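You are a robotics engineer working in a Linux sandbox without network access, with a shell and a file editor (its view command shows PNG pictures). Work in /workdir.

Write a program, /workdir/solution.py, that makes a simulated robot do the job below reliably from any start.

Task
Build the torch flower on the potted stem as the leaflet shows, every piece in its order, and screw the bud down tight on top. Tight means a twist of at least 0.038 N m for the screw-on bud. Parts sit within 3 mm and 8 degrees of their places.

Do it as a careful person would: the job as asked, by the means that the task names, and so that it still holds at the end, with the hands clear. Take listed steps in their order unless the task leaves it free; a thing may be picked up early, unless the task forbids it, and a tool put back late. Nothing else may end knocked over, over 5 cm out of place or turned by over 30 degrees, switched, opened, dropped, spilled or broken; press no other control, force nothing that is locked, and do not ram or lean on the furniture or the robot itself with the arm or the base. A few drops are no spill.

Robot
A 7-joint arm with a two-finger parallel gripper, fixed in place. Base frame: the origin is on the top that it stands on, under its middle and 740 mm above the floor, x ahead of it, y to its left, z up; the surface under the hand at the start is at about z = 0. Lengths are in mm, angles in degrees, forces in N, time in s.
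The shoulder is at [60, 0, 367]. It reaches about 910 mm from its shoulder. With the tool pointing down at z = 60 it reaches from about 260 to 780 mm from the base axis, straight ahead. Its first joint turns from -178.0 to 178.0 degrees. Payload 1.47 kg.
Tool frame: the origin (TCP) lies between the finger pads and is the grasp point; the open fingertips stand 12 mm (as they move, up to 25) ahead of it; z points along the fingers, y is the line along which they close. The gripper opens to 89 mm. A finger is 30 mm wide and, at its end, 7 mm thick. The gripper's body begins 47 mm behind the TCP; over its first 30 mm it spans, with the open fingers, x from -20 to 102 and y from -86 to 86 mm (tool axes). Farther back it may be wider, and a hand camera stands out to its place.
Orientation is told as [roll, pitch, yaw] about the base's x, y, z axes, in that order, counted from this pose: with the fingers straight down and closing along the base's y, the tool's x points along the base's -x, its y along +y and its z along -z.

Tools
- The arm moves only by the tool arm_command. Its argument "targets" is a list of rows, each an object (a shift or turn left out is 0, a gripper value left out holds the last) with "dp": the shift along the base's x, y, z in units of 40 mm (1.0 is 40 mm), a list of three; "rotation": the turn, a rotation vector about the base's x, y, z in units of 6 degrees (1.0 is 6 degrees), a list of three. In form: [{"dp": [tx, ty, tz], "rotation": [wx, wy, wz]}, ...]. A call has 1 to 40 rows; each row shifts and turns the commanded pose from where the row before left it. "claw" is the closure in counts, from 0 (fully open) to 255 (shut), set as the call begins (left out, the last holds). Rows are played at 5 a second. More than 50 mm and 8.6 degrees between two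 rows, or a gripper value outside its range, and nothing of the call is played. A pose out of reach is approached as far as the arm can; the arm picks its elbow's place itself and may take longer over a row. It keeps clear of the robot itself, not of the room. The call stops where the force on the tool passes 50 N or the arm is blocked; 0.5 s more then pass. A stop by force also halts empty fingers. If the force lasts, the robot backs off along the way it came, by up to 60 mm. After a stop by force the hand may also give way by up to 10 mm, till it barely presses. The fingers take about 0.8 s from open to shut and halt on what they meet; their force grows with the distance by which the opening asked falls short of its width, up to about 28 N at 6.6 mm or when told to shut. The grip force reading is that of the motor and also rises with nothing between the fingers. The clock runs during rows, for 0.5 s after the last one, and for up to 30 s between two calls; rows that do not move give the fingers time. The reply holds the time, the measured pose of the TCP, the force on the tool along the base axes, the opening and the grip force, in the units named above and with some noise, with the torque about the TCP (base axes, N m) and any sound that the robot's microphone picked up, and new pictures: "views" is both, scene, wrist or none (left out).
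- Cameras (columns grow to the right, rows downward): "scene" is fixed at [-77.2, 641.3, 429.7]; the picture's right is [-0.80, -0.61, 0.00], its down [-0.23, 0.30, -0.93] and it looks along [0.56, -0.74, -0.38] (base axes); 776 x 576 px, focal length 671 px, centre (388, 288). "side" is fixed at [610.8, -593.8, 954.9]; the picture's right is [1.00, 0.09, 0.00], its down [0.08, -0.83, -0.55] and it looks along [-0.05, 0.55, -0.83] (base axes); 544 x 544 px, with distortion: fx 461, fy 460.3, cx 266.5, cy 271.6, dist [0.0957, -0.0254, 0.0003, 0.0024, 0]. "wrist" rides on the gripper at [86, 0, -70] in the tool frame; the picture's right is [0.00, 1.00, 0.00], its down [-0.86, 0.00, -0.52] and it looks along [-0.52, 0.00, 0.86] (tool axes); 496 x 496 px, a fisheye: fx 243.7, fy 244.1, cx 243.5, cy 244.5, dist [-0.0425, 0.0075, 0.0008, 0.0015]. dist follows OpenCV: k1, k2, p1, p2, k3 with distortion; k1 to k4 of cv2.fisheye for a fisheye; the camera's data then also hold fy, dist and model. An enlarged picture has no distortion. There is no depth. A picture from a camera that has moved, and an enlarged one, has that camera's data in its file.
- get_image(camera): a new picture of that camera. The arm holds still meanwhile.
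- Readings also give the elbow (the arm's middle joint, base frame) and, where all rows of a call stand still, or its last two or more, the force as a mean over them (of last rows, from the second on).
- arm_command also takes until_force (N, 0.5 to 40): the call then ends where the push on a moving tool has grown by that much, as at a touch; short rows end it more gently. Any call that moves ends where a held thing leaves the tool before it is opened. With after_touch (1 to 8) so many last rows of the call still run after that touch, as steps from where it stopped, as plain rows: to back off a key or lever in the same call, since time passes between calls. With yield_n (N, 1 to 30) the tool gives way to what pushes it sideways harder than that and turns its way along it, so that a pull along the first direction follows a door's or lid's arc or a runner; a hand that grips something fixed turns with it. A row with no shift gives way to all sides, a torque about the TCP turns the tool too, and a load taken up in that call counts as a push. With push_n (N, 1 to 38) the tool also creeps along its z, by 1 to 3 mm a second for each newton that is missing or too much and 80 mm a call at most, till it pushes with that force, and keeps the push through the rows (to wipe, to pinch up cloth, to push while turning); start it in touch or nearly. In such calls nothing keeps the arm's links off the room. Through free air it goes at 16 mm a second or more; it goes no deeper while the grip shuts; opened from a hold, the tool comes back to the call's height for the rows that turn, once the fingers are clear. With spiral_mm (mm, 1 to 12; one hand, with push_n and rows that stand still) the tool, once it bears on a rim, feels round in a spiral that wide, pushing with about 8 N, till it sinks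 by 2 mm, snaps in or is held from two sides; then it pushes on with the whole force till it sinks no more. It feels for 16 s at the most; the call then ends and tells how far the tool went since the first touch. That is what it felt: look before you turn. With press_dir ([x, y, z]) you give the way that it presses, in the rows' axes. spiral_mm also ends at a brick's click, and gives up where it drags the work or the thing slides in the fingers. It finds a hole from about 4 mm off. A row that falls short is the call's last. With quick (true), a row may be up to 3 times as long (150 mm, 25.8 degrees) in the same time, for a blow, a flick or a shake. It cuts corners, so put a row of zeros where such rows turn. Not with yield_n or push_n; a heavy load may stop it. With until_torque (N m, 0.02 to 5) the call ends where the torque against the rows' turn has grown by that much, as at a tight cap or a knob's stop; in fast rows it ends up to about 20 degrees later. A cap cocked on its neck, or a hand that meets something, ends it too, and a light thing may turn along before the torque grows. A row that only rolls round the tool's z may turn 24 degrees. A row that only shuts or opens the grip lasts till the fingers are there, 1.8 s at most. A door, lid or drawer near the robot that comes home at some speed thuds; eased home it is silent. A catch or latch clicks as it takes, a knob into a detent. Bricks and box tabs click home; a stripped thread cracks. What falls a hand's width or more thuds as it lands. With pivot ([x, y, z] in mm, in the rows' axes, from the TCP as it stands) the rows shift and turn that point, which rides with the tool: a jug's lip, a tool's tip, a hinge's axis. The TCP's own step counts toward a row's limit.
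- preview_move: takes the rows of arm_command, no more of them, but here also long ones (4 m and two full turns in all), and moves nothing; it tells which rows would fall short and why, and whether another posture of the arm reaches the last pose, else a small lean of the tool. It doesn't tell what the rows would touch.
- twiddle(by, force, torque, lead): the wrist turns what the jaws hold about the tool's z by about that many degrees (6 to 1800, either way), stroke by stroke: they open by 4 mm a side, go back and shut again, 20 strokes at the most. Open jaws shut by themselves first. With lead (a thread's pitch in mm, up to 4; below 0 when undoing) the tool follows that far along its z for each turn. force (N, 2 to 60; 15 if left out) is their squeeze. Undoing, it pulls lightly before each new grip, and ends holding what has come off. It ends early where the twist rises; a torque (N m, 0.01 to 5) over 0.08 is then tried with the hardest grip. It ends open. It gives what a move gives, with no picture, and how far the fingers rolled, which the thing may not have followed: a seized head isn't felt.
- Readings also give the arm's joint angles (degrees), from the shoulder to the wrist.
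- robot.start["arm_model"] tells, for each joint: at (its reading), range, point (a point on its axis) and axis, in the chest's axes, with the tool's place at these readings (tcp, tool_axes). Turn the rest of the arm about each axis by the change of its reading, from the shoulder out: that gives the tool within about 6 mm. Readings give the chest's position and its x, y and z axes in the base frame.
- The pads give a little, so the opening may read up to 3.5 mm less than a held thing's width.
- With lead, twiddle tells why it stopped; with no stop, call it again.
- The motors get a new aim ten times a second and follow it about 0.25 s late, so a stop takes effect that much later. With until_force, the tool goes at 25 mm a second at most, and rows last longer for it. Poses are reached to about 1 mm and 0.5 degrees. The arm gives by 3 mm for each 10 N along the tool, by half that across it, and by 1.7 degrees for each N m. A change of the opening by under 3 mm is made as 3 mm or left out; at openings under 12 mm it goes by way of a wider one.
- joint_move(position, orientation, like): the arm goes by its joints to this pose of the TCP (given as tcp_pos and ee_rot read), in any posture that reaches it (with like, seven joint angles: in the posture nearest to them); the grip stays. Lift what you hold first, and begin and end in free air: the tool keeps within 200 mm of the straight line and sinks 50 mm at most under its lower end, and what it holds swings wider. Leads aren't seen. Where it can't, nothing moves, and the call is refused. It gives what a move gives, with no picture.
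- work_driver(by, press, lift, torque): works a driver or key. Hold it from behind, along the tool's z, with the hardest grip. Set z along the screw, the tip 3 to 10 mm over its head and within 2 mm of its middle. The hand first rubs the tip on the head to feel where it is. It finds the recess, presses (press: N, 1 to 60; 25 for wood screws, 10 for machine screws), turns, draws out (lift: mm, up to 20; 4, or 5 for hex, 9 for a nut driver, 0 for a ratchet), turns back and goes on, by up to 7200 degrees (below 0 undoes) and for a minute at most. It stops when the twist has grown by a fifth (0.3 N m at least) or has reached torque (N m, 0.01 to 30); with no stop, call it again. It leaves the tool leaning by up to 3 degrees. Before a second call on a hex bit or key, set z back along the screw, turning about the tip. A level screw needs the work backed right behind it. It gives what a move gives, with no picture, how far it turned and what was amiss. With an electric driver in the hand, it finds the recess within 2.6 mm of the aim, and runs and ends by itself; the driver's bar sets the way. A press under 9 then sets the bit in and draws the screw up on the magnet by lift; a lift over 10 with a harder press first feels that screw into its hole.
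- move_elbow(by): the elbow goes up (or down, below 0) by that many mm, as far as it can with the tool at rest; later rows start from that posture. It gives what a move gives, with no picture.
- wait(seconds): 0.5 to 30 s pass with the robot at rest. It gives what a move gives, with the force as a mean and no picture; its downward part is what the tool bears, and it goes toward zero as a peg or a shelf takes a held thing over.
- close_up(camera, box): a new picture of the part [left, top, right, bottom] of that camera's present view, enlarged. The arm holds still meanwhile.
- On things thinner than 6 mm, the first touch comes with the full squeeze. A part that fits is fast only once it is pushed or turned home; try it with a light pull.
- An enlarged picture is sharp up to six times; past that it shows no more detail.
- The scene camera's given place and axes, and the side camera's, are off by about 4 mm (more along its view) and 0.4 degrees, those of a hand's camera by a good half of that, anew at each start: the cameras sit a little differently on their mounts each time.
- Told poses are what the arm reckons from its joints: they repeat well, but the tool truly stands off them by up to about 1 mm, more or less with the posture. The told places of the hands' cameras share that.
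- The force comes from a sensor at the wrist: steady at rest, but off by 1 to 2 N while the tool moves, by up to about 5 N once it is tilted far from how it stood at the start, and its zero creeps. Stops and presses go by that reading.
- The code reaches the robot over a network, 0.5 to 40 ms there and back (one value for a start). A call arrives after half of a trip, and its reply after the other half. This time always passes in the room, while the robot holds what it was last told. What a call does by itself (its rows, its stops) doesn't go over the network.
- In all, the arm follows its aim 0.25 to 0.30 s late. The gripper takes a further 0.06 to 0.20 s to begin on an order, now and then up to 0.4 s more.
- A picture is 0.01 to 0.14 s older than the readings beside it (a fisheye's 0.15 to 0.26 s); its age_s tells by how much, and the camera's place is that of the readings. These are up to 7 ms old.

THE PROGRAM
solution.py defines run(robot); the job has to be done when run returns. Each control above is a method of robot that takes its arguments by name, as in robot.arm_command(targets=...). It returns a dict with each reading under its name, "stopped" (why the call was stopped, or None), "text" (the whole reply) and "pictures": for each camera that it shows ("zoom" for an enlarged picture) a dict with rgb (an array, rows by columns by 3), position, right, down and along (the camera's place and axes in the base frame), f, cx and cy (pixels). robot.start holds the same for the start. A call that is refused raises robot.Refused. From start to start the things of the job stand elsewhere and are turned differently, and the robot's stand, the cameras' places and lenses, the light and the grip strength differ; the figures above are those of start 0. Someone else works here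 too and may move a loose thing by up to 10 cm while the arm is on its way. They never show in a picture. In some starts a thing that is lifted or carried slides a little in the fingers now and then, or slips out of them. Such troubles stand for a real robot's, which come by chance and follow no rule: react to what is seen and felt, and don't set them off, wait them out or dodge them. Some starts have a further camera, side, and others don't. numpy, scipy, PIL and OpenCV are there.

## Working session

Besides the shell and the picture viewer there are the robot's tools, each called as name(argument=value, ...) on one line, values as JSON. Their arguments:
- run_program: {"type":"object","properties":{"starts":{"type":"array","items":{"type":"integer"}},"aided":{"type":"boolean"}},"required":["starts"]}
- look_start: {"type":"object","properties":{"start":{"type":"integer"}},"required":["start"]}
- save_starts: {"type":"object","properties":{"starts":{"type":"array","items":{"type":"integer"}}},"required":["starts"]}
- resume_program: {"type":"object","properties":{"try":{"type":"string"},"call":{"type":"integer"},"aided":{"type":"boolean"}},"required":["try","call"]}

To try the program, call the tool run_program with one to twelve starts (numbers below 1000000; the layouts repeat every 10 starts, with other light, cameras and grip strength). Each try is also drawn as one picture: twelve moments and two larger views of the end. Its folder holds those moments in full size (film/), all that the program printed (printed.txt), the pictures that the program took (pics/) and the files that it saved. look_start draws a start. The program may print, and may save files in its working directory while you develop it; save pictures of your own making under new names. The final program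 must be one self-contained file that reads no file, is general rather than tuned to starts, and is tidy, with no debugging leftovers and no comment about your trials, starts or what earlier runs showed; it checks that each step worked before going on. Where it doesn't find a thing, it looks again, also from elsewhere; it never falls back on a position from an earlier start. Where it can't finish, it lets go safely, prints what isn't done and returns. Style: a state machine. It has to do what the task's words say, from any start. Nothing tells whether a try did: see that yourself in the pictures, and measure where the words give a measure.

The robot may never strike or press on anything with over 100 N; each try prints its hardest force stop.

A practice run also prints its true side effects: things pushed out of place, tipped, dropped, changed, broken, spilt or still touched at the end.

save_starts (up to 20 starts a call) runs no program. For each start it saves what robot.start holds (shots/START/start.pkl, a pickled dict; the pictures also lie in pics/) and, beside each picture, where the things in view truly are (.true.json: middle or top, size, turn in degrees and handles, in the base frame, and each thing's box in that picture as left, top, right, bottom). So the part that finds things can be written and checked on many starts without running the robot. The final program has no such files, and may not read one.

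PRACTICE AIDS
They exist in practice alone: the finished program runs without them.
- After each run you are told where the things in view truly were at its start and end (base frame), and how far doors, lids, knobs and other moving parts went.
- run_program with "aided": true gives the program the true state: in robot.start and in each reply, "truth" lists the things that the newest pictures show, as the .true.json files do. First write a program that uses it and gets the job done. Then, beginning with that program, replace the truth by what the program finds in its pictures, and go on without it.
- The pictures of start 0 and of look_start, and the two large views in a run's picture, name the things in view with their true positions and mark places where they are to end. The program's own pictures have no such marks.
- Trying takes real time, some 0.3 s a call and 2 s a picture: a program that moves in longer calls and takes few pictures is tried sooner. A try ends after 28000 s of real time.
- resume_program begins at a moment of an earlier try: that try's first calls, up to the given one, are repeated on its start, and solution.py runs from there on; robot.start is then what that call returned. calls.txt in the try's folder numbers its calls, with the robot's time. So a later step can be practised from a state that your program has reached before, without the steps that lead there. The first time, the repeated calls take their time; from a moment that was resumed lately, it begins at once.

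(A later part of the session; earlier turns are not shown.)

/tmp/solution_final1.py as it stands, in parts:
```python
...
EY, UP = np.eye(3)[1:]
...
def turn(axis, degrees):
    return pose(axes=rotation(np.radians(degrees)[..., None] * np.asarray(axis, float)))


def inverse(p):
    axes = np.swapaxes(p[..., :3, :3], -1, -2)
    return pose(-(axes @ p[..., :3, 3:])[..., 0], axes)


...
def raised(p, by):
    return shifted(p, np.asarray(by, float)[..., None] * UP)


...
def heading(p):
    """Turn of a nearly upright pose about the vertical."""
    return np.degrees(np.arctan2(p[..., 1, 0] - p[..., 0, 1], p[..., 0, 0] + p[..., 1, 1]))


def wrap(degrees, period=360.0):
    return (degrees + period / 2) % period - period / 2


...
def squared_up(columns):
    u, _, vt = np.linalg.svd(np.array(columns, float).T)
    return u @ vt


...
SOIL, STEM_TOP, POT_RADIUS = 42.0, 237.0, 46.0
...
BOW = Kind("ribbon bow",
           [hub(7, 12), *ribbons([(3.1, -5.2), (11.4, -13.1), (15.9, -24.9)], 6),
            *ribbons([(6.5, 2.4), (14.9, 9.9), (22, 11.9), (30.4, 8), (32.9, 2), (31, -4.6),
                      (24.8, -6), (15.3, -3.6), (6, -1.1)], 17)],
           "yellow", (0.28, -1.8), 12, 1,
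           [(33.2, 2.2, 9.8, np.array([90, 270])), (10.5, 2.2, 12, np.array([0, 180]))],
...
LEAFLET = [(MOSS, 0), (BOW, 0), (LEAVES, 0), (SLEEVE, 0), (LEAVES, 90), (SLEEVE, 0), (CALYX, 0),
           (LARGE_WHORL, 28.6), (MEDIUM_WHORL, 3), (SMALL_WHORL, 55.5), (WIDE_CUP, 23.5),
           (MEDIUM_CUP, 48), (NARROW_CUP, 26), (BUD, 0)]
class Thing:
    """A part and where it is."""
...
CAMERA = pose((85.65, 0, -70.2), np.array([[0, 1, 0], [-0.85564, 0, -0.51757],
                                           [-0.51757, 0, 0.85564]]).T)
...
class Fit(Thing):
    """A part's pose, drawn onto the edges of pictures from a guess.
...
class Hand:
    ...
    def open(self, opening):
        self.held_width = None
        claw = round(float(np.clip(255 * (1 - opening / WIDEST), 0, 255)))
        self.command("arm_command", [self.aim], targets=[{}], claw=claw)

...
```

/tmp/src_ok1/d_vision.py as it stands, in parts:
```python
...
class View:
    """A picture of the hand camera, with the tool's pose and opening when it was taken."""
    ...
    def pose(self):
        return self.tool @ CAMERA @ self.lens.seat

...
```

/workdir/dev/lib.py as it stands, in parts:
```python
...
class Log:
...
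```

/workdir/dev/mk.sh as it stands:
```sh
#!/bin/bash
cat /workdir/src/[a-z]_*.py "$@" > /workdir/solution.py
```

```bash
cd /workdir && ls; ls runs 2>/dev/null | tail -15; cat dev/chk.py; cat dev/tw.py; cat dev/lg.py
```

```text
dev
log.txt
pics
runs
shots
solution.py
src
start0
v
048_start117
048_start118
049_start118
050_start119
050_start120
050_start121
050_start122
051_start130
051_start131
051_start132
051_start133
052_start134
052_start135
052_start136
052_start137
# chk.py "bow leaves71 leaves101 calyx large medium small wide mcup narrow" ...   deviation of true yaws from the leaflet
import sys
T=[(0,180),(90,180),(0,72),(28,360/7),(2.5,360/7),(54.5,60),(21.5,60),(46,60),(24.5,72)]
for a in sys.argv[1:]:
    v=list(map(float,a.split())); 
    d=min(([round((y-v[0]-f-t+p/2)%p-p/2) for y,(t,p) in zip(v[1:],T)] for f in (0,180)),key=lambda d:max(map(abs,d)))
    print(d,'worst',max(map(abs,d)))
import sys,re,glob,numpy as np,pickle
R=[]
for f in sorted(sum([glob.glob(f'/workdir/runs/{a}*/log.txt') for a in sys.argv[1:]],[])):
    st='';stop=None;S=[]
    for l in open(f):
        if l[0].isupper():
            st=l.split()[0]
            if st=='TIGHTEN' and stop is not None: S.append(dict(rem=rem,turned=turned,zero=zero,T=[],step=[]))
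        if ' rel ' in l:
            w=l.split(); rel=float(w[-1]); turned=float(w[1]); zero=float(w[3]); stop=rel if stop is None else stop; rem=(rel-stop+20)%360-20
        m=re.search(r"'targets': ([24])\} .* T (\S+) w 2",l)
        if st=='TIGHTEN' and m and S: S[-1]['T'].append(float(m.group(2))-S[-1]['zero']); S[-1]['step'].append(int(m.group(1)))
    S=[s for s in S if s['turned']>2000]
    if S: R.append((f.split('/')[-2],S)); print(f.split('/')[-2][4:],' | '.join(f"r{s['rem']:.0f}: "+' '.join(f"{t*100:.0f}" for t in s['T']) for s in S))
pickle.dump(R,open('/tmp/tw.pkl','wb'))
import sys,re,glob
f=sorted(glob.glob(f'/workdir/runs/{sys.argv[1]}*'))[-1]+'/log.txt'
a=sys.argv[2] if len(sys.argv)>2 else '.'; b=sys.argv[3] if len(sys.argv)>3 else 'ZZZ'; calls=len(sys.argv)>4
on=False; out=[]; cur=''
for l in open(f):
    l=l.rstrip()
    if on and re.search(b,l): break
    if re.search(a,l): on=True
    if not on: continue
    l=re.sub(r' joints allow a turn.*| mean force: \[[^]]*\]|\'targets\': |\'position\': |, \'like\': \[[^]]*\]|\'| real \d+s|; the commanded pose.*','',l)
    l=l.replace('the force on the tool changed by as much as was asked','force').replace('until_force: ','uf').replace('stopped in ','').replace(', ',',')
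    if l.startswith('   c'):
        if not calls and ' ! ' not in l: continue
        if not (calls and sys.argv[4]=='j'): l=re.sub(r' \[-?\d+(,-?\d+){6}\]','',l)
    m=re.match(r'  fit#\d+ (.*?) (\d\.\d\d) ',l)
    if m and out:
        p=re.match(r'  fit#\d+ (.*?) (\d\.\d\d) ',out[-1])
        if p and p.group(1)==m.group(1):
            if float(m.group(2))>float(p.group(2)): out[-1]=l
            continue
    out.append(l[:190])
s=''
for l in out:
    if re.match(r'[A-Z_]+ \d',l):
        s+=('\n'+l if l.startswith('CHOOSE') else ' |'+l.split()[0])
    else: s+='\n'+l
print(s)
```

```bash
cd /workdir && bash dev/mk.sh dev/dbg.py && python dev/tw.py 04 050 | tail -40
```

```text
start84 r32: 0 1 2 2 4 5 5 | r9: -2 6 2 6 5 4 2 | r0: 8 5 2 7 1 12
start87 r38: 2 2 2 2 5 5 6 | r12: 6 5 6 6 8 8
start114 r33: 1 2 2 2 2 6 5 | r7: 5 4 5 6 2 5 2 | r0: 9 9 12
start118 r36: 0 2 2 2 2 4 6 | r10: 6 5 7 4 4 12
```

run_program(starts=[131,134])

```text
start 131: the program ran to its end; ended at 1077 s after 788 calls; force stops 0; side effects: none; picture: runs/053_start131/film.png
truly, at the start (base frame, mm): weighted stem pot middle [445.0, -64.0, 118.0], turned -27.0 degrees; moss disc middle [165.0, 133.0, 23.0], turned -45.0 degrees; ribbon bow middle [304.0, 283.0, 24.0], turned -95.0 degrees; leaf pair middle [245.0, -24.0, 11.0], turned -36.0 degrees; stem sleeve middle [382.0, 78.0, 6.0], turned -135.0 degrees; leaf pair middle [277.0, 218.0, 26.0], turned -45.0 degrees; stem sleeve middle [439.0, 195.0, 26.0], turned -95.0 degrees; calyx middle [272.0, 124.0, 24.0], turned -45.0 degrees; large whorl middle [809.0, -218.0, 26.0], turned -45.0 degrees; medium whorl middle [713.0, -115.0, 26.0], turned -45.0 degrees; small whorl middle [721.0, -318.0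, 29.0], turned -45.0 degrees; wide petal cup middle [645.0, -262.0, 35.0], turned -154.0 degrees; medium petal cup middle [569.0, -223.0, 35.0], turned -45.0 degrees; narrow petal cup middle [593.0, -372.0, 17.0], turned -119.0 degrees; screw-on bud middle [467.0, 142.0, 14.0], turned -22.0 degrees
truly, at the end (base frame, mm): weighted stem pot middle [446.0, -63.0, 118.0], turned -30.0 degrees; moss disc middle [446.0, -63.0, 46.0], turned -62.0 degrees; ribbon bow middle [445.0, -65.0, 57.0], turned 154.0 degrees; leaf pair middle [447.0, -62.0, 101.0], turned 64.0 degrees; stem sleeve middle [447.0, -62.0, 114.0], turned 170.0 degrees; leaf pair middle [446.0, -63.0, 71.0], turned -26.0 degrees; stem sleeve middle [446.0, -62.0, 85.0], turned -150.0 degrees; calyx middle [448.0, -64.0, 128.0], turned -64.0 degrees; large whorl middle [443.0, -63.0, 142.0], turned -179.0 degrees; medium whorl middle [444.0, -64.0, 157.0], turned -151.0 degrees; small whorl middle [446.0, -63.0, 176.0], turned 147.0 degrees; wide petal cup middle [446.0, -63.0, 196.0], turned 56.0 degrees; medium petal cup middle [446.0, -63.0, 212.0], turned -162.0 degrees; narrow petal cup middle [447.0, -63.0, 227.0], turned -41.0 degrees; screw-on bud middle [446.0, -63.0, 254.0], turned -80.0 degrees; greenery board middle [277.0, 161.0, 13.0], turned -45.0 degrees
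The flower is built; the bud was tightened with 0.090 N m.
0:survey +; 4:+ adjust release inspect; 6:+ adjust release inspect; 13:+ screw tighten T T inspect done finish

start 134: the program ran to its end; ended at 1204 s after 879 calls; force stops 0; side effects: none; picture: runs/053_start134/film.png
truly, at the start (base frame, mm): weighted stem pot middle [393.0, 348.0, 118.0], turned 89.0 degrees; moss disc middle [46.0, 238.0, 23.0], turned 0.0 degrees; ribbon bow middle [209.0, 182.0, 15.0], turned 61.0 degrees; leaf pair middle [129.0, 497.0, 11.0], turned -147.0 degrees; stem sleeve middle [256.0, 472.0, 8.0], turned 85.0 degrees; leaf pair middle [-30.0, 438.0, 11.0], turned 108.0 degrees; stem sleeve middle [210.0, 316.0, 26.0], turned -58.0 degrees; calyx middle [128.0, 308.0, 24.0], turned 0.0 degrees; large whorl middle [726.0, 418.0, 26.0], turned 0.0 degrees; medium whorl middle [536.0, 424.0, 26.0], turned 91.0 degrees; small whorl middle [735.0, 285.0, 29.0], turned 0.0 degrees; wide petal cup middle [642.0, 319.0, 35.0], turned -179.0 degrees; medium petal cup middle [582.0, 240.0, 35.0], turned 25.0 degrees; narrow petal cup middle [670.0, 166.0, 17.0], turned 175.0 degrees; screw-on bud middle [253.0, 284.0, 13.0], turned 51.0 degrees
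truly, at the end (base frame, mm): weighted stem pot middle [397.0, 354.0, 118.0], turned 72.0 degrees; moss disc middle [397.0, 354.0, 46.0], turned -83.0 degrees; ribbon bow middle [395.0, 353.0, 57.0], turned 97.0 degrees; leaf pair middle [397.0, 353.0, 71.0], turned -80.0 degrees; stem sleeve middle [397.0, 353.0, 85.0], turned 34.0 degrees; leaf pair middle [397.0, 354.0, 101.0], turned -171.0 degrees; stem sleeve middle [397.0, 354.0, 114.0], turned 138.0 degrees; calyx middle [396.0, 351.0, 128.0], turned -119.0 degrees; large whorl middle [397.0, 351.0, 142.0], turned -80.0 degrees; medium whorl middle [396.0, 356.0, 157.0], turned 101.0 degrees; small whorl middle [396.0, 354.0, 176.0], turned 94.0 degrees; wide petal cup middle [397.0, 354.0, 196.0], turned 57.0 degrees; medium petal cup middle [396.0, 353.0, 212.0], turned -99.0 degrees; narrow petal cup middle [396.0, 354.0, 227.0], turned 118.0 degrees; screw-on bud middle [397.0, 354.0, 254.0], turned 19.0 degrees; whorl board middle [654.0, 335.0, 13.0], turned 0.0 degrees
The flower is built; the bud was tightened with 0.090 N m.
0:survey +; 5:+ adjust release inspect adjust release inspect; 10:choose reach search choose reach pick carry SLIPPED search +; 13:choose reach search choose reach pick set_down search + screw T T T inspect done finish
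```

```bash
cd /workdir && python dev/chk.py "154 -26 64 -64 -179 -151 147 56 -162 -41" "97 -80 -171 -119 -80 101 94 57 -99 118"; grep STACK runs/053*/log.txt; for r in 053_start131 053_start134 050_start119; do echo $r; awk '/^TIGHTEN/{on=1} on' runs/$r/log.txt | grep -E "^(TIGHTEN|REGRIP)|turned|'targets': [24]\}" | sed -E "s/.*'targets': ([24])\} \[([^]]*)\] F \[([^]]*)\] T (\S+) w.*/\1 F[\3] T \4/" | tr '\n' ';' | cut -c1-1800; echo; done; ls runs/051_start131 runs/052_start134; ls runs/051_start131/pics | wc -l
```

```text
[0, 0, -2, -1, 1, -2, 0, -2, -4] worst 4
[3, 2, 0, 1, 2, 2, -2, -2, -4] worst 4
runs/053_start131/log.txt:STACK [('ribbon bow', 0.0), ('leaf pair', -0.8), ('leaf pair', 0.3), ('calyx', -0.0), ('large whorl', -0.2), ('medium whorl', 1.4), ('small whorl', -1.5), ('wide petal cup', 0.4), ('medium petal cup', -2.1), ('narrow petal cup', -2.6)]
runs/053_start134/log.txt:STACK [('ribbon bow', 0.0), ('leaf pair', 2.9), ('leaf pair', 2.8), ('calyx', 0.0), ('large whorl', 0.1), ('medium whorl', 0.1), ('small whorl', 2.9), ('wide petal cup', -1.5), ('medium petal cup', -1.9), ('narrow petal cup', -3.2)]
053_start131
TIGHTEN 13 screw-on bud real 573s;4 F[-1.1, 0.7, 2.4] T 0.01;4 F[-1.0, 0.6, 2.7] T 0.02;4 F[-1.0, 0.8, 2.7] T 0.02;4 F[-1.2, 0.3, 2.9] T 0.02;4 F[-0.9, 0.1, 2.7] T 0.02;4 F[-0.8, 0.2, 2.4] T 0.02;4 F[-1.1, 0.5, 2.7] T 0.01;  turned 1419 zero 0.010 z 227.9;REGRIP 13 screw-on bud real 589s;2 F[-0.1, 0.0, -0.1] T 0.01;  turned 1419 zero 0.013 z 227.9;  turned 1586 zero 0.013 z 227.9;REGRIP 13 screw-on bud real 605s;2 F[-0.1, 0.1, -0.3] T 0.01;  turned 1586 zero 0.013 z 227.6;  turned 1812 zero 0.013 z 227.6;REGRIP 13 screw-on bud real 628s;2 F[-0.4, 0.2, 0.0] T 0.02;  turned 1812 zero 0.018 z 227.0;  turned 2038 zero 0.018 z 227.0;REGRIP 13 screw-on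 bud real 651s;2 F[-0.3, -0.1, -0.2] T 0.01;  turned 2038 zero 0.010 z 226.3;  turned 2125 zero 0.010 z 226.3;REGRIP 13 screw-on bud real 667s;2 F[-0.2, 0.2, -0.1] T 0.02;  turned 2125 zero 0.015 z 226.0;TIGHTEN 13 screw-on bud real 673s;4 F[-1.2, 1.0, 4.2] T 0.02;4 F[-0.7, 0.7, 4.0] T 0.02;4 F[-1.6, 0.4, 4.7] T 0.03;4 F[-1.0, 1.2, 4.2] T 0.04;4 F[-1.8, 0.5, 4.4] T 0.05;2 F[-1.0, 1.1, 4.0] T 0.06;2 F[-1.4, 0.9, 4.1] T 0.04;  turned 2150 zero 0.015 z 226.0;REGRIP 13 screw-on bud real 694s;2 F[0.2, 0.0, -0.2] T 0.01;  turned 2150 zero 0.010 z 225.9;TIGHTEN 13 screw-on bud real 700s;4 F[-2.2, 1.4, 7.7] T 0.06;2 F[-1.9, 0.8, 7.8] T 0.07;2 F[-2.1, 0.9, 7.8] T 0.04;2 F[-1.7, 1.2, 7.7] T 0.06;2 F[-1.5, 1.3, 8.0] T 0.06;2 F[-1.4, 1.8, 7.6] T 0.08;2 F[-1.0, 2.8, 7.9] T 0.12;4 F[0.3, 0.1, -0.6] T 0.01;  turned 2150 zero 0.010 z 225.9;4 F[0.1, 0.1, -0.2] T 0.01;

053_start134
TIGHTEN 13 screw-on bud real 735s;4 F[-1.3, 0.4, 4.2] T -0.01;4 F[-1.1, 0.6, 4.2] T -0.01;4 F[-1.0, 0.9, 3.9] T 0.01;4 F[-1.4, 0.8, 4.5] T 0.01;4 F[-0.7, 0.7, 3.8] T 0.0;4 F[-1.0, 0.9, 4.3] T 0.01;4 F[-0.7, 1.1, 4.2] T 0.02;  turned 2153 zero -0.010 z 225.9;REGRIP 13 screw-on bud real 755s;2 F[-0.1, 0.9, -0.6] T -0.01;  turned 2153 zero -0.003 z 225.9;TIGHTEN 13 screw-on bud real 761s;4 F[-1.5, 0.0, 6.4] T 0.03;2 F[-1.3, 0.6, 6.5] T 0.06;2 F[-0.9, 1.9, 5.9] T 0.03;2 F[-0.7, 1.7, 5.8] T 0.05;2 F[-1.0, 1.7, 5.7] T 0.05;2 F[-0.2, 2.2, 5.3] T 0.04;2 F[-0.3, 2.3, 5.6] T 0.05;  turned 2168 zero -0.003 z 225.9;REGRIP 13 screw-on bud real 776s;2 F[-0.4, 0.9, -0.2] T 0.0;  turned 2168 zero 0.000 z 225.9;TIGHTEN 13 screw-on bud real 781s;4 F[-1.3, 1.1, 7.6] T 0.06;2 F[-0.7, 2.2, 6.9] T 0.03;2 F[1.2, 2.1, 6.3] T 0.08;2 F[1.3, 1.8, 6.6] T 0.1;4 F[-0.3, 1.1, -0.9] T -0.01;  turned 2168 zero 0.000 z 225.9;4 F[-0.1, 1.2, -0.6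] T -0.05;

050_start119
TIGHTEN 13 screw-on bud real 640s;4 F[-0.8, 1.0, 4.8] T 0.01;4 F[-0.7, 1.0, 4.7] T 0.01;4 F[-0.7, 0.8, 4.6] T 0.03;2 F[-0.5, 0.9, 4.9] T 0.03;2 F[0.8, -0.1, 3.9] T 0.04;2 F[-0.8, 1.1, 4.6] T 0.03;2 F[0.7, 0.1, 4.1] T 0.05;  turned 2145 zero 0.003 z 226.4;REGRIP 13 screw-on bud real 654s;2 F[0.1, -0.3, 0.7] T 0.01;  turned 2145 zero 0.010 z 226.1;TIGHTEN 13 screw-on bud real 660s;4 F[-1.2, 0.6, 6.0] T 0.05;2 F[-0.6, 1.6, 6.4] T 0.05;2 F[-0.9, 0.5, 5.9] T 0.07;2 F[-0.1, 0.6, 6.2] T 0.06;2 F[0.0, 0.9, 5.9] T 0.07;2 F[0.7, 1.2, 5.9] T 0.07;2 F[1.0, 0.5, 5.5] T 0.0;  turned 2161 zero 0.010 z 226.1;REGRIP 13 screw-on bud real 675s;2 F[-0.1, -0.6, 0.7] T 0.0;  turned 2161 zero 0.000 z 225.9;TIGHTEN 13 screw-on bud real 681s;4 F[1.4, 1.1, 7.2] T 0.04;2 F[2.0, -0.4, 6.3] T 0.02;2 F[1.6, -1.3, 6.3] T 0.04;2 F[0.9, -1.9, 5.9] T 0.03;2 F[-0.8, -1.4, 7.0] T 0.06;2 F[-1.6, 0.3, 7.8] T 0.05;2 F[-1.2, 0.7, 7.3] T 0.07;  turned 2176 zero 0.000 z 225.9;REGRIP 13 screw-on bud real 694s;2 F[-0.1, -0.5, 0.4] T 0.01;  turned 2176 zero 0.005 z 226.1;TIGHTEN 13 screw-on bud real 699s;4 F[0.2, 1.4, 8.9] T 0.07;2 F[1.0, 1.5, 9.0] T 0.01;2 F[2.0, 0.2, 7.7] T 0.06;2 F[2.0, -1.1, 7.2] T 0.03;2 F[1.4, -1.7, 7.3] T 0.05;2 F[0.4, -2.3, 7.9] T 0.03;2 F[-1.3, -2.0, 7.8] T 0.05;  turned 2192 zero 0.005 z 226.1;REGRIP 13 screw-on bud real 712s;2 F[-0.3, -0.5, 0.3] T 0.01;  turned 2192 zero 0.010 z 225.9;TIGHTEN 13 screw-on bud real 719s;4 F[-0.7, 1.4, 9.1] T 0.05;2 F[0.9, 1.7, 8.7] T 0.1;4 F[-0.1, -0.6, 0.3] T -0.01;  turned 2192 zero 0.010 z 225.9;4 F[0.0, -0.4, 0.5] T 0.02;

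runs/051_start131:
calls.txt
film
film.png
pics
printed.txt
solution.py

runs/052_start134:
calls.txt
film
film.png
pics
printed.txt
solution.py
458
```

```bash
cd /workdir && tail -150 runs/052_start134/calls.txt | awk '{printf "%s ", $0} END{print ""}' | cut -c1-3500; head -3 runs/051_start131/calls.txt
```

```text
783 1078.7 s arm_command 784 1078.7 s close_up 785 1081.7 s arm_command 786 1081.7 s close_up 787 1082.7 s arm_command 788 1083.7 s wait 789 1084.7 s wait 790 1085.7 s wait 791 1086.6 s arm_command 792 1087.4 s arm_command 793 1095.7 s arm_command 794 1096.9 s arm_command 795 1096.9 s close_up 796 1099.9 s arm_command 797 1099.9 s close_up 798 1100.9 s arm_command 799 1101.9 s wait 800 1102.9 s wait 801 1103.9 s wait 802 1105.0 s arm_command 803 1105.8 s arm_command 804 1113.3 s arm_command 805 1114.3 s arm_command 806 1114.3 s close_up 807 1117.3 s arm_command 808 1117.3 s close_up 809 1118.3 s arm_command 810 1119.3 s wait 811 1120.3 s wait 812 1121.3 s wait 813 1122.5 s arm_command 814 1123.2 s arm_command 815 1125.8 s arm_command 816 1126.9 s arm_command 817 1126.9 s close_up 818 1127.9 s arm_command 819 1128.9 s wait 820 1129.9 s wait 821 1130.9 s wait 822 1132.1 s arm_command 823 1132.8 s arm_command 824 1133.6 s arm_command 825 1134.9 s arm_command 826 1136.3 s arm_command 827 1137.6 s arm_command 828 1138.6 s arm_command 829 1139.5 s arm_command 830 1140.5 s arm_command 831 1141.4 s arm_command 832 1142.8 s arm_command 833 1142.8 s close_up 834 1143.8 s arm_command 835 1144.8 s wait 836 1145.8 s wait 837 1146.8 s wait 838 1148.0 s arm_command 839 1148.7 s arm_command 840 1149.5 s arm_command 841 1150.9 s arm_command 842 1151.9 s arm_command 843 1152.8 s arm_command 844 1153.8 s arm_command 845 1154.7 s arm_command 846 1155.7 s arm_command 847 1156.6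 s arm_command 848 1158.2 s arm_command 849 1158.2 s close_up 850 1159.2 s arm_command 851 1160.2 s wait 852 1161.2 s wait 853 1162.2 s wait 854 1163.4 s arm_command 855 1164.1 s arm_command 856 1164.9 s arm_command 857 1166.2 s arm_command 858 1167.2 s arm_command 859 1168.1 s arm_command 860 1169.1 s arm_command 861 1170.0 s arm_command 862 1171.2 s arm_command 863 1172.1 s arm_command 864 1173.7 s arm_command 865 1173.7 s close_up 866 1174.7 s arm_command 867 1175.7 s wait 868 1176.7 s wait 869 1177.7 s wait 870 1178.8 s arm_command 871 1179.6 s arm_command 872 1180.4 s arm_command 873 1181.7 s arm_command 874 1183.1 s arm_command 875 1184.0 s arm_command 876 1185.0 s arm_command 877 1185.9 s arm_command 878 1186.9 s arm_command 879 1187.8 s arm_command 880 1189.5 s arm_command 881 1189.5 s close_up 882 1190.5 s arm_command 883 1191.5 s wait 884 1192.5 s wait 885 1193.5 s wait 886 1194.6 s arm_command 887 1195.4 s arm_command 888 1196.1 s arm_command 889 1197.5 s arm_command 890 1198.4 s arm_command 891 1199.4 s arm_command 892 1200.3 s arm_command 893 1201.3 s arm_command 894 1202.2 s arm_command 895 1203.2 s arm_command 896 1204.8 s arm_command 897 1204.8 s close_up 898 1205.7 s arm_command 899 1206.7 s wait 900 1207.7 s wait 901 1208.8 s wait 902 1209.9 s arm_command 903 1210.7 s arm_command 904 1211.4 s arm_command 905 1212.8 s arm_command 906 1213.7 s arm_command 907 1214.7 s arm_command 908 1215.6 s arm_command 909 1216.6 s arm_command 910 1217.5 s arm_command 911 1218.5 s arm_command 912 1219.8 s arm_command 913 1219.8 s close_up 914 1220.8 s arm_command 915 1221.8 s wait 916 1222.8 s wait 917 1223.8 s wait 918 1225.0 s arm_command 919 1225.7 s arm_command 920 1226.5 s arm_command 921 1227.8 s arm_command 922 1228.8 s arm_command 923 1230.6 s arm_command 924 1231.9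 s arm_command 925 1232.7 s arm_command 926 1234.1 s arm_command 927 1236.0 s joint_move 928 1237.2 s arm_command 929 1237.2 s close_up 930 1238.7 s arm_command 931 1238.7 s close_up 932 1239.5 s arm_command 
1 1.6 s arm_command
2 2.4 s arm_command
3 4.7 s joint_move
```

```bash
cd /workdir && awk '{c=$4; s=(c=="arm_command")?"a":(c=="close_up")?"C":(c=="joint_move")?"J":(c=="wait")?"W":"G"; printf "%s", s; if (NR%100==0) printf "[%d]\n", NR}' runs/051_start131/calls.txt; echo; ls runs/051_start131/pics | head -5; ls runs/051_start131/pics | tail -3; grep -h STACK runs/04[2-9]*/log.txt runs/05*/log.txt | sed -E "s/\('[a-z -]+', //g; s/\)//g"
```

```text
aaJJaGCCCCJaGCCCJaGCCCCCCJaGCCCCCCCCJaGCCCCCCCCCJaGCCCJaGCCJaGCCCJaGCCCCCCJaGCCCCCCCJaGCCCCCCCCJaGCC[100]
CCCCJaGCCCCCCCaJJaCCJaCCJaCCaJaCaaaaaJaCCaCaaaaCaaaaaaaJaCaCaJaCaaaaaJaCCaCaaaaaaaaJaCaCaJJaCaaaaaJJ[200]
JJJJaCCaCaaaaaaaaJJJJaCaCaJaCaaaaaJaCCaCaaaaaaaaJJaCaCaJaCaaaaaJJJJJaCCaCaaaaCaaaaaaaJJaCaCaJaCaaaaa[300]
aaaCCaCaaaaaaaaJJaCaCaJaCaaaaaJaCCaCaaaaaaaaJaCaCaJJaCaaaaaJJaCCaCaaaaaaaaaaaaaaJaCaCaJaCaaaaaJJaCCa[400]
CaaaaaaaaJaCaCaJJaCaaaaaJJaCCaCaaaaaaaaJaCaCaJaaaaWCaCaaaaJaCaCaJaCaaaaaJaCCaCaaaaaaaaJaCaCaJaCaaaaa[500]
JaCCaCaaaaaaaaaaaJaCaCaJJaCaaJaGCJaGCJaGCaJJaCaaaaaJaJaGCJaGJaGCaJaCaaaaaJaaaaaaaJaGCJaGCJaGCaJaCaaa[600]
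aaJaCCaCaaaaCaaaaaaaaaaaaJJaCaCaJaCaaaaaaaaCCaCaaaaaaaJJaCaCaJaCaaCaWWWaaaaCaCaWWWaaaaCaCaWWWaaaaCaC[700]
aWWWaaaaCaCaWWWaaaaCaCaWWWaaaaCaCaWWWaaaaCaCaWWWaaaaCaCaWWWaaaaCaCaWWWaaaaCaWWWaaaaaaaaaaaCaWWWaaaaa[800]
aaaaaaaaaJaCaCa
000_scene.json
000_scene.png
000_side.json
000_side.png
000_wrist.json
868_zoom.png
870_zoom.json
870_zoom.png
STACK [0.0, -1.3, -1.7, -2.2, -0.9, -0.0, 0.7, -1.4, -2.9, -2.1]
STACK [0.0, -1.5, 0.4, -0.5, -0.1, 0.1, -0.9, -1.0, -2.3, -2.9]
STACK [0.0, 0.2, 1.3, 0.4, 0.1, -0.3, 0.6, -0.6, -2.8, -1.2]
STACK [0.0, -0.6, -2.1, -2.0, 0.4, 0.6, -0.1, -1.4, 0.2, -0.8]
STACK [0.0, 1.0, 2.9, -0.6, -0.2, 0.0, -0.6, -0.5, -1.6, -1.6]
STACK [0.0, -1.0, 2.5, 0.1, 0.6, 0.2, -0.7, -1.7, -3.2, -0.8]
STACK [0.0, 1.2, -0.6, -0.7, 0.4, 1.5, -2.6, 0.1, -2.1, -1.5]
STACK [0.0, -0.9, 0.8, 0.4, 0.8, -0.1, 0.8, -0.9, -2.7, 0.2]
STACK [0.0, 0.2, 0.8, 0.5, 0.1, 0.2, -0.4, -1.4, 2.1, -0.5]
STACK [0.0, 0.6, -1.1, -0.4, 0.2, 0.2, -0.3, -1.4, -2.6, 1.0]
STACK [0.0, -0.4, 0.6, -0.5, -1.0, 0.2, -1.3, -1.5, -1.9, -2.0]
STACK [0.0, -0.2, -1.2, -0.6, -0.7, 0.8, 2.0, -1.6, -2.7, 0.3]
STACK [0.0, -1.0]
STACK [0.0, 1.2, -2.2]
STACK [0.0, 1.7, -0.3, -0.2, -0.5, -2.9, -1.3, -1.9, -2.7, -2.3]
STACK [0.0, 1.2, -2.2, -1.7]
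STACK [0.0, 0.6, 2.2, -0.6, 0.4, -0.1, -0.2, -2.0, -0.4, 0.4]
STACK [0.0, 1.6, -0.6, -2.3, 0.1, 0.7, 0.8, -0.5, -2.5, -1.6]
STACK [0.0, -0.2, -0.1, 2.4, -0.8, 0.1, 1.5, -1.9, 0.0, -1.7]
STACK [0.0, 0.0, -0.4, 0.7, 0.3, 0.1, -0.4, -0.3, -2.9, -1.4]
STACK [0.0, 0.0, -0.4, 0.7, 0.3, 0.1, -0.4, -0.3, -2.9, -1.4]
STACK [0.0, 1.1, -0.8, 0.3, -0.3, -0.1, 2.3, -1.3, -2.4, 1.9]
STACK [0.0, -0.2, 0.8, 0.0, -0.2, 0.1, -0.1, -0.3, -2.6, -0.5]
STACK [0.0, 1.2, 0.3, -0.3, -0.2, 1.6, -0.3, -0.9, -2.3, -1.0]
STACK [0.0, -0.4, 0.6, -2.6, 0.3, -1.9, -0.5, -1.1, -0.4, -3.1]
STACK [0.0, -0.8, 0.3, -0.0, -0.2, 1.4, -1.5, 0.4, -2.1, -2.6]
STACK [0.0, 2.9, 2.8, 0.0, 0.1, 0.1, 2.9, -1.5, -1.9, -3.2]
```

```bash
cd /workdir && cat dev/lib.py; python dev/lg.py 053_start131 "^CHOOSE 4" "^CHOOSE 8" | cut -c1-170
```

```text
import glob,pickle,sys,time,json
for f in sorted(glob.glob('/workdir/src/[a-z]_*.py')): exec(compile(open(f).read(),f,'exec'))
sys.path.insert(0,'/workdir/dev'); from sheet import sheet
np.set_printoptions(precision=2, suppress=True, linewidth=170)
def mkview(l,lens):
    p=l['pic']; told=pose(p['position'],squared_up([p['right'],p['down'],p['along']]))
    v=View(p,told@inverse(CAMERA),l['last']['grip_width'],lens); v.tag=l['tag']; return v
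def overlay(v,things,im=None,col=(0,255,255)):
    im=v.rgb.copy() if im is None else im
    for t in things:
        for p in outline(v,t.kind.mesh,t.pose,np.zeros(v.size[::-1],np.uint8))[1]: im[int(round(p[1])),int(round(p[0]))]=col; im[int(round(p[1]))+1,int(round(p[0]))]=col
    return im
KINDS={k.name:k for k in [MOSS,BOW,LEAVES,SLEEVE,CALYX,LARGE_WHORL,MEDIUM_WHORL,SMALL_WHORL,WIDE_CUP,MEDIUM_CUP,NARROW_CUP,BUD,POT,STEM]}
class Log:
    def __init__(s,name):
        d=glob.glob(f'/workdir/runs/{name}*')[-1]; s.d=pickle.load(open(d+'/log.pkl','rb')); s.lens=Lens(); s.lens.seat=s.d['seat']; s.lens.cast=s.d['cast']; s.c={}
        s.n=len(s.d['views']); s.fits=s.d['fits']
    def __getitem__(s,i):
        if i not in s.c:
            r=s.d['views'][i]; v=View({**r['pic'],'rgb':cv2.imdecode(r['pic']['rgb'],1)},r['tool'],r['opening'],s.lens); v.id=i; v.truth=r['truth']; v.state=r['state']; s.c[i]=v
        return s.c[i]
    def wide(s,i): return s.d['views'][i]['pic'].get('model')=='fisheye'
    def showfits(s,ids,out='/workdir/v/a.png',cols=4,size=400):
        ims=[];lab=[]
        for i in ids:
            f=s.fits[i]
            for j in f['views']:
                k=KINDS[f['kind']]
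                im=overlay(s[j],[Thing(k,f['guess'])],col=(0,0,255)); ims.append(overlay(s[j],[Thing(k,f['pose'])],im)); lab.append(f"#{i} v{j} {f['kind']} {f['match']:.2f}")
        sheet(ims,out,cols,size,lab)
EX=np.eye(3)[0]

CHOOSE 4 leaf pair |CLEAR
CHOOSE 4 leaf pair
  plan cost 15.3 lean 55 wtilt 25 contact 2.7 drop 0 brush 1.0 width 16 pick [240.6,-40.2,34.5] |REACH
  fit#178 leaf pair 0.97 moved [0.2,0.3,0.1] 0.4deg |PICK |CARRY
  fit#179 leaf pair 0.99 moved [-0.2,0.3,0.5] 6.2deg
  fit#180 stem 0.88 moved [0.3,-0.1,-0.0] 0.0deg |THREAD
     off [-0.4,-0.1,-1.0] 0.2deg base [-0.4,-0.1,261.0] aimbase [0.0,-0.0] tilt 0.1
     off [0.4,0.4,-0.0] 0.1deg base [0.8,0.5,242.0] aimbase [0.4,0.1] tilt 0.1
     off [0.5,0.3,-0.5] 0.2deg base [0.9,0.4,219.5] aimbase [0.4,0.1] tilt 0.1
     off [0.2,0.1,-0.1] 0.2deg base [0.6,0.1,92.9] aimbase [0.4,0.1] tilt 0.2 |RELEASE |INSPECT
  fit#183 leaf pair 0.93 moved [0.4,-0.0,-0.5] 0.2deg |ADJUST
  fit#185 leaf pair 0.82 moved [-0.1,-0.0,-0.3] 0.4deg
  plan cost 5.7 lean 55 wtilt 55 contact 8.7 drop 0 brush 0.0 width 16 pick [447.6,-52.2,121.4] |RELEASE |INSPECT
  fit#216 leaf pair 0.92 moved [0.3,0.4,-0.6] 0.3deg
CHOOSE 5 stem sleeve
  plan cost 6.9 lean 80 wtilt 11 contact 10.9 drop 0 brush 0.0 width 13.7 pick [387.2,74.0,29.5] |REACH
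  fit#217 stem sleeve 0.60 moved [-0.8,0.4,-0.2] 0.3deg |PICK |CARRY
  fit#218 stem sleeve 0.97 moved [0.2,-0.3,-0.6] 1.4deg
  fit#219 stem 0.90 moved [-0.0,0.4,0.2] 0.0deg |THREAD
     off [0.4,0.3,-0.0] 0.3deg base [0.4,0.3,305.8] aimbase [-0.0,0.0] tilt 0.2
     off [0.2,-0.1,0.2] 0.2deg base [-0.2,-0.4,242.2] aimbase [-0.4,-0.3] tilt 0.1
   c332 412s arm_c {14,uf3.5} [452.7,-84.4,228.3] F [0.2,0.0,-0.2] T 0.05 w 12.8 ! row 12: force
     off [-0.0,-0.1,-0.0] 0.3deg base [-0.4,-0.4,226.3] aimbase [-0.4,-0.3] tilt 0.2
     off [0.1,-0.2,-0.3] 0.2deg base [-0.3,-0.5,228.5] aimbase [-0.4,-0.3] tilt 0.2
     off [-0.3,-0.9,-0.1] 0.2deg base [-0.3,-0.6,228.8] aimbase [-0.0,0.3] tilt 0.2
   c335 415s arm_c {6,uf3.5} [452.8,-84.4,228.4] F [0.2,0.0,0.1] T 0.04 w 12.8 ! row 4: force
     off [-0.3,-0.7,0.0] 0.3deg base [-0.3,-0.4,226.4] aimbase [-0.0,0.3] tilt 0.2
     off [-0.5,-0.8,-0.5] 0.2deg base [-0.5,-0.5,228.4] aimbase [-0.0,0.3] tilt 0.1
     off [-0.0,-0.8,-0.6] 0.2deg base [0.5,-0.0,228.4] aimbase [0.5,0.8] tilt 0.2
     off [0.1,-0.9,-0.3] 0.2deg base [0.6,-0.1,219.7] aimbase [0.5,0.8] tilt 0.2
     off [-0.1,-0.3,0.8] 0.2deg base [0.4,0.5,127.1] aimbase [0.5,0.8] tilt 0.2 |RELEASE |INSPECT
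  fit#220 stem sleeve 0.89 moved [0.1,0.0,-0.4] 2.6deg
CHOOSE 6 calyx
  plan cost 16.0 lean -28 wtilt 28 contact 2.3 drop 0 brush 1.0 width 16 pick [273.3,126.5,53.6] |REACH
  fit#221 calyx 0.99 moved [0.6,-0.2,-0.0] 0.4deg |PICK |CARRY
  fit#222 calyx 0.97 moved [-0.2,0.1,0.1] 7.1deg
  fit#223 stem 0.95 moved [0.2,-0.3,0.1] 0.0deg |THREAD
     off [-0.6,-0.5,0.3] 0.0deg base [-0.6,-0.5,262.3] aimbase [-0.0,0.0] tilt 0.1
     off [-0.6,-0.0,0.3] 0.1deg base [0.0,0.5,242.3] aimbase [0.6,0.5] tilt 0.2
     off [-0.1,-0.1,-0.1] 0.1deg base [0.5,0.4,219.9] aimbase [0.6,0.5] tilt 0.2
     off [0.3,-0.4,-0.4] 0.1deg base [0.9,0.1,152.6] aimbase [0.6,0.5] tilt 0.2 |RELEASE |INSPECT
  fit#224 calyx 0.94 moved [-0.3,-0.2,-0.4] 10.2deg |ADJUST
  fit#225 calyx 0.83 moved [-0.0,0.6,0.0] 1.3deg
  plan cost 13.5 lean 38 wtilt 38 contact 2.2 drop 0 brush 1.0 width 16 pick [446.4,-71.3,157.4] |RELEASE |INSPECT
  fit#265 calyx 0.93 moved [0.0,0.2,-0.3] 0.1deg
CHOOSE 7 large whorl |CLEAR
CHOOSE 7 large whorl
  plan cost 7.2 lean 38 wtilt 38 contact 5.8 drop 0 brush 0.8 width 16 pick [804.8,-214.9,52.0] |REACH
  fit#266 large whorl 0.99 moved [-0.9,0.9,-0.3] 0.4deg |PICK
   c403 517s arm_c {15,uf4.0} [801.4,-215.4,55.0] F [-0.3,0.1,0.8] T 0.03 w 24.8 ! row 15: force |CARRY
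  fit#267 large whorl 0.99 moved [-0.5,-0.8,0.7] 1.9deg
  fit#268 stem 0.88 moved [-0.1,0.4,-0.1] 0.0deg |THREAD
     off [-0.4,0.8,-0.2] 0.1deg base [-0.4,0.8,261.8] aimbase [-0.0,-0.0] tilt 0.1
     off [-0.5,-0.5,0.2] 0.2deg base [-0.0,-1.3,242.2] aimbase [0.4,-0.8] tilt 0.2
   c417 536s arm_c {14,uf3.5} [448.2,-60.5,261.5] F [-0.4,-0.1,0.7] T 0.02 w 16.0 ! row 13: force
     off [-0.2,-0.1,-0.0] 0.1deg base [0.2,-0.9,225.3] aimbase [0.4,-0.8] tilt 0.1
     off [-0.2,-0.1,-0.3] 0.2deg base [0.3,-0.9,227.5] aimbase [0.4,-0.8] tilt 0.2
     off [-0.6,0.2,-0.5] 0.1deg base [-0.5,0.0,227.3] aimbase [0.1,-0.2] tilt 0.1
     off [-0.6,-0.0,-0.2] 0.1deg base [-0.5,-0.2,219.8] aimbase [0.1,-0.2] tilt 0.1
     off [-0.2,-0.1,-0.2] 0.1deg base [-0.1,-0.3,134.8] aimbase [0.1,-0.2] tilt 0.1 |RELEASE |INSPECT
  fit#269 large whorl 0.97 moved [-0.4,-0.6,-0.0] 0.4deg
```

```bash
cd /workdir && cat > dev/post.py <<'EOF'
# post.py RUN LOGRUN potx poty : measures pieces in the inspection pictures of a run without a log
exec(open('/workdir/dev/lib.py').read())
import re
from PIL import Image
run, L = sys.argv[1], Log(sys.argv[2]); d=f'/workdir/runs/{run}'
seq=''.join({'arm_command':'a','close_up':'C','joint_move':'J','wait':'W'}.get(l.split()[3],'G') for l in open(d+'/calls.txt'))
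files=sorted(glob.glob(d+'/pics/*_zoom.png')); nums=[int(f.split('/')[-1][:3]) for f in files]
def view(n):
    p=json.load(open(f'{d}/pics/{n:03d}_zoom.json')); p['rgb']=np.array(Image.open(f'{d}/pics/{n:03d}_zoom.png').convert('RGB'))
    return View(p,pose(p['position'],squared_up([p['right'],p['down'],p['along']]))@inverse(CAMERA),88,L.lens)
pairs=[(m.start()+3,m.start()+5) for m in re.finditer('JaCaC(?=a)',seq)]
EOF
cat > /tmp/p1.py <<'EOF'
import sys; sys.argv=['','051_start131','053_start131']
exec(open('/workdir/dev/post.py').read())
print(pairs); print(nums[85:110]); print(json.load(open(files[100][:-4]+'.json')))
EOF
python /tmp/p1.py; cat src/d_vision.py | sed -n '/^class Fit/,/^def [a-z]/p' | head -150
```

```text
[(158, 160), (186, 188), (223, 225), (252, 254), (289, 291), (319, 321), (347, 349), (383, 385), (412, 414), (442, 444), (461, 463), (489, 491), (520, 522), (629, 631), (658, 660), (812, 814)]
[183, 192, 193, 195, 208, 210, 216, 231, 232, 234, 249, 252, 256, 265, 266, 268, 282, 284, 288, 301, 302, 304, 310, 322, 324]
{'position': [518.2, -120.7, 401.4], 'right': [-0.9046, 0.4264, -0.0015], 'down': [0.4233, 0.8975, -0.1232], 'along': [-0.0512, -0.1121, -0.9923], 'f': 1531.4, 'cx': -587.6, 'cy': -131.4, 'age_s': 0.17}
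class Fit(Thing):
    """A part's pose, drawn onto the edges of pictures from a guess.

    spread: how far the guess may be off, as turns (degrees) and shifts (mm) along the frame's axes.
    match:  the share of the visible outline that lies on an edge of the part's colour.
    Each of several pictures may be off by a little shift of its own, as the arm's readings are.
    """

    def __init__(self, kind, guess, views, reach, spread, others=(), frame=np.eye(4)):
        super().__init__(kind, guess)
        start, axes, self.match = self.middle, frame[:3, :3], 0.0
        slack = [0.2 + norm(start - view.eye) / 1000 if views[1:] else 0.01 for view in views]
        spread = np.r_[np.radians(spread[:3]), spread[3:], np.repeat(slack, 3)]
        blocked, shifts = [view.covered_by(others) for view in views], np.zeros((len(views), 3))
        for reach in np.geomspace(reach, 0.6, 4 + int(reach)):
            found = [edge_planes(view, kind, shifted(self.pose, shift), reach, mask)
                     for view, shift, mask in zip(views, shifts, blocked)]
            if sum(map(len, found)) < 12:
                self.match = 0.0
                return
            rows, middle = np.concatenate(found), self.middle
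            columns = np.c_[np.cross(rows[:, :3] - middle, rows[:, 3:6]) @ axes,
                            rows[:, 3:6] @ axes, block_diag(*(edges[:, 3:6] for edges in found))]
            known = np.r_[rotation_vector(self.pose[:3, :3] @ guess[:3, :3].T) @ axes,
                          (middle - start) @ axes, shifts.ravel()]
            step = robust_step(columns, rows, reach, known, spread)
            self.pose = (pose(middle + axes @ step[3:6], rotation(axes @ step[:3]))
                         @ shifted(self.pose, -middle))
            shifts += step[6:].reshape(-1, 3)
            close = np.abs(rows[:, 6] - columns @ step) < 0.4 + 0.7 * rows[:, 8]
            self.match = np.mean(close * np.minimum(rows[:, 7] / 0.15, 1))


def match_of(fit):
```

```bash
cd /workdir && cat > /tmp/p1.py <<'EOF'
import sys; sys.argv=['','051_start131','053_start131']
exec(open('/workdir/dev/post.py').read())
C=[i+1 for i,c in enumerate(seq) if c=='C']; print(len(C),len(nums))
num=dict(zip(C,nums))
pot=pose((445.5,-63.5,0))
order=[0,1,2,3,4,5,6,7,8,9,9,10,11,12]
lv=SOIL+np.r_[0,np.cumsum([k.rise for k,_ in LEAFLET])]
P={}
ims=[];lab=[]
for (a,b),n in zip(pairs,order):
    vs=[view(num[a]),view(num[b])]; out=[]
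    for i in range(n,0,-1):
        k,y=LEAFLET[i]
        if not k.folds or n-i>5: continue
        g=P.get(i,raised(pot,lv[i])@turn(UP,L.d['facing']+y))
        over=[Thing(LEAFLET[j][0],P[j]) for j in P if j>i]
        f=max((Fit(k,g@turn(UP,s),vs,4,(3,3,12,.8,.8,3),over) for s in ((0,) if i in P else (0,180) if k is BOW else (0,8,-8))),key=match_of)
        if f.match>0.5: P[i]=f.pose
        out.append(f"{k.name[:6]} {f.match:.2f} {wrap(heading(f.pose)-L.d['facing']-y,360/k.folds):.1f}")
    print(n,a,' | '.join(out))
print(L.d['facing'])
EOF
python /tmp/p1.py
```

```text
204 204
0 158 
1 186 ribbon 0.81 14.0
2 223 leaf p 0.96 13.0 | ribbon 0.72 13.7
3 252 leaf p 0.96 12.9 | ribbon 0.96 13.8
4 289 leaf p 0.91 12.9 | leaf p 1.00 13.1 | ribbon 0.60 14.0
5 319 leaf p 0.93 13.2 | leaf p 0.98 13.3 | ribbon 0.86 14.1
6 347 calyx 0.95 11.3 | leaf p 0.99 13.7 | leaf p 1.00 13.8 | ribbon 0.77 14.1
7 383 large  0.95 13.3 | calyx 0.00 11.3 | leaf p 1.00 13.4 | leaf p 1.00 13.7
8 412 medium 0.99 14.8 | large  1.00 12.2 | calyx 0.00 11.3 | leaf p 0.98 12.1
9 442 small  0.95 7.8 | medium 1.00 13.2 | large  1.00 10.6 | calyx 0.00 11.3 | leaf p 0.98 10.7
9 461 small  0.96 13.6 | medium 1.00 13.4 | large  1.00 10.7 | calyx 0.00 11.3 | leaf p 0.94 10.5
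10 489 wide p 0.92 12.7 | small  0.99 13.7 | medium 1.00 13.3 | large  1.00 10.7 | calyx 0.00 11.3
11 520 medium 0.88 11.7 | wide p 0.95 13.0 | small  0.99 13.8 | medium 1.00 13.4 | large  1.00 10.7 | calyx 0.00 11.3
12 629 narrow 0.91 14.0 | medium 0.93 12.2 | wide p 0.92 13.5 | small  1.00 13.9 | medium 1.00 13.4 | large  1.00 10.7
155.96128685506093
```

```bash
cd /workdir && cat > dev/drift.py <<'EOF'
exec(open('/workdir/dev/lib.py').read())
from multiprocessing import Pool
def one(d):
    name=d.split('/')[-2]
    try: L=Log(name)
    except Exception as e: return None
    if len(L.d['stack'])<13: return None
    P={}; H={}; rows={}
    last={}
    for f in L.fits:
        if f['state']=='inspect' and f['n']<14 and f['kind']==LEAFLET[f['n']][0].name and f['match']>0.74:
            key=f['n']
            if key not in last or last[key]['views']!=f['views'] or f['match']>last[key]['match']: last[key]=f
    for n in sorted(last):
        f=last[n]; vs=[L[j] for j in f['views']]; P[n]=f['pose']; H.setdefault(n,[]).append((n,heading(f['pose'])))
        for i in range(n-1,0,-1):
            k=LEAFLET[i][0]
            if not k.folds or i not in P or n==13: continue
            over=[Thing(LEAFLET[j][0],P[j]) for j in P if j>i]
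            g=Fit(k,P[i],vs,4,(3,3,12,.8,.8,3),over)
            if g.match>0.75: P[i]=g.pose; H[i].append((n,heading(g.pose)))
    return name,H
if __name__=='__main__':
    R=[r for r in Pool(4).map(one,sorted(glob.glob('/workdir/runs/04[2-9]*/log.pkl')+glob.glob('/workdir/runs/05*/log.pkl'))) if r]
    pickle.dump(R,open('/tmp/drift.pkl','wb'))
    for name,H in R:
        print(name[4:].ljust(9),' '.join(f"{i}:{wrap(H[i][-1][1]-H[i][0][1]):+.1f}@{H[i][-1][0]}".ljust(11) for i in (1,2,4,7,8,9,10,11) if i in H))
EOF
nproc; timeout 560 python dev/drift.py
```

```text
2
start100  1:-0.4@6    2:+1.2@9    4:-0.0@12   7:+0.7@12   8:+0.6@12   9:+0.2@12   10:+1.6@12  11:+1.0@12 
start101  1:+0.2@6    2:+0.1@12   4:-0.6@9    7:+0.2@12   8:+0.1@12   9:+0.2@12   10:+1.4@12  11:+0.5@12 
start102  1:-1.7@6    2:-1.9@10   4:-2.0@12   7:+0.4@12   8:+0.3@12   9:+0.3@12   10:+0.8@12  11:+1.1@12 
start103  1:-0.1@6    2:+0.5@12   4:+0.3@9    7:+0.9@12   8:+0.5@12   9:+0.9@12   10:+2.0@12  11:-0.1@12 
start104  1:-0.2@6    2:-0.9@9    4:-0.6@12   7:+0.3@12   8:+0.0@12   9:+0.3@12   10:+2.0@12  11:+1.0@12 
start105  1:+2.1@6    2:+0.6@12   4:+1.8@12   7:+4.3@12   8:-0.2@12   9:-0.1@12   10:+1.6@12  11:-0.4@12 
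start106  1:-0.1@6    2:-3.8@12   4:-2.8@9    7:+0.7@12   8:+0.2@12   9:+0.3@12   10:+0.4@12  11:+0.7@12 
start107  1:-0.1@6    2:+0.9@12   4:-0.0@9    7:+0.7@12   8:+0.8@12   9:+1.5@12   10:+5.2@12  11:+0.5@12 
start108  1:-4.9@6    2:-0.0@9    4:-0.4@12   7:-0.2@12   8:-0.2@12   9:+0.0@12   10:+1.4@12  11:+0.7@12 
start109  1:+0.3@6    2:-1.1@11   4:+0.2@12   7:+0.2@12   8:+0.0@12   9:+0.2@12   10:+3.5@12  11:+0.6@12 
start110  1:-0.4@6    2:+0.0@9    4:-0.3@12   7:+0.3@12   8:+0.3@12   9:+0.3@12   10:+0.8@12  11:+1.6@12 
start111  1:-0.5@6    2:+0.2@10   4:+1.3@12   7:+1.4@12   8:+1.3@12   9:+1.5@12   10:+3.4@12  11:+2.7@12 
start114  1:-0.8@6    2:-1.5@9    4:+0.0@12   7:-2.7@12   8:-0.0@12   9:+0.1@12   10:+1.4@12  11:+0.4@12 
start115  1:+0.3@6    2:-0.7@12   4:+0.4@12   7:+0.3@12   8:+0.2@12   9:+0.3@12   10:+1.2@12  11:+1.0@12 
start116  1:+0.1@6    2:-0.7@12   4:-0.1@12   7:+0.5@12   8:+1.1@12   9:+0.1@12   10:+1.2@12  11:+0.4@12 
start117  1:-0.1@5    2:+0.2@11   4:-0.6@10   7:+0.1@12   8:-0.0@12   9:+0.2@12   10:+1.5@12  11:+0.3@12 
start118  1:+0.6@6    2:+0.0@11   4:-0.0@12   7:+0.2@12   8:+0.1@12   9:+0.3@12   10:+2.0@12  11:+0.7@12 
start118  
start119  1:+0.3@6    2:-1.3@12   4:-0.2@12   7:+0.2@12   8:+0.1@12   9:+0.1@12   10:+0.7@12  11:+0.6@12 
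start120  1:-0.8@6    2:+0.2@11   4:+0.1@12   7:+0.1@12   8:+0.2@12   9:+0.3@12   10:+1.4@12  11:+1.2@12 
start121  1:+0.2@5    2:+0.0@10   4:+0.0@12   7:+0.6@12   8:+0.1@12   9:+0.2@12   10:+0.9@12  11:+0.5@12 
start122  1:+3.9@6    2:+0.6@10   4:+0.3@12   7:-0.8@12   8:+0.2@12   9:+0.2@12   10:+0.6@12  11:+0.6@12 
start131  1:+0.5@5    2:+1.2@11   4:+0.5@10   7:+0.1@12   8:-0.0@12   9:+0.3@12   10:+0.7@12  11:+0.0@12 
start134  1:+0.4@6    2:+0.8@9    4:+0.1@12   7:+1.6@12   8:+2.1@12   9:+0.2@12   10:+1.4@12  11:+1.2@12 
```

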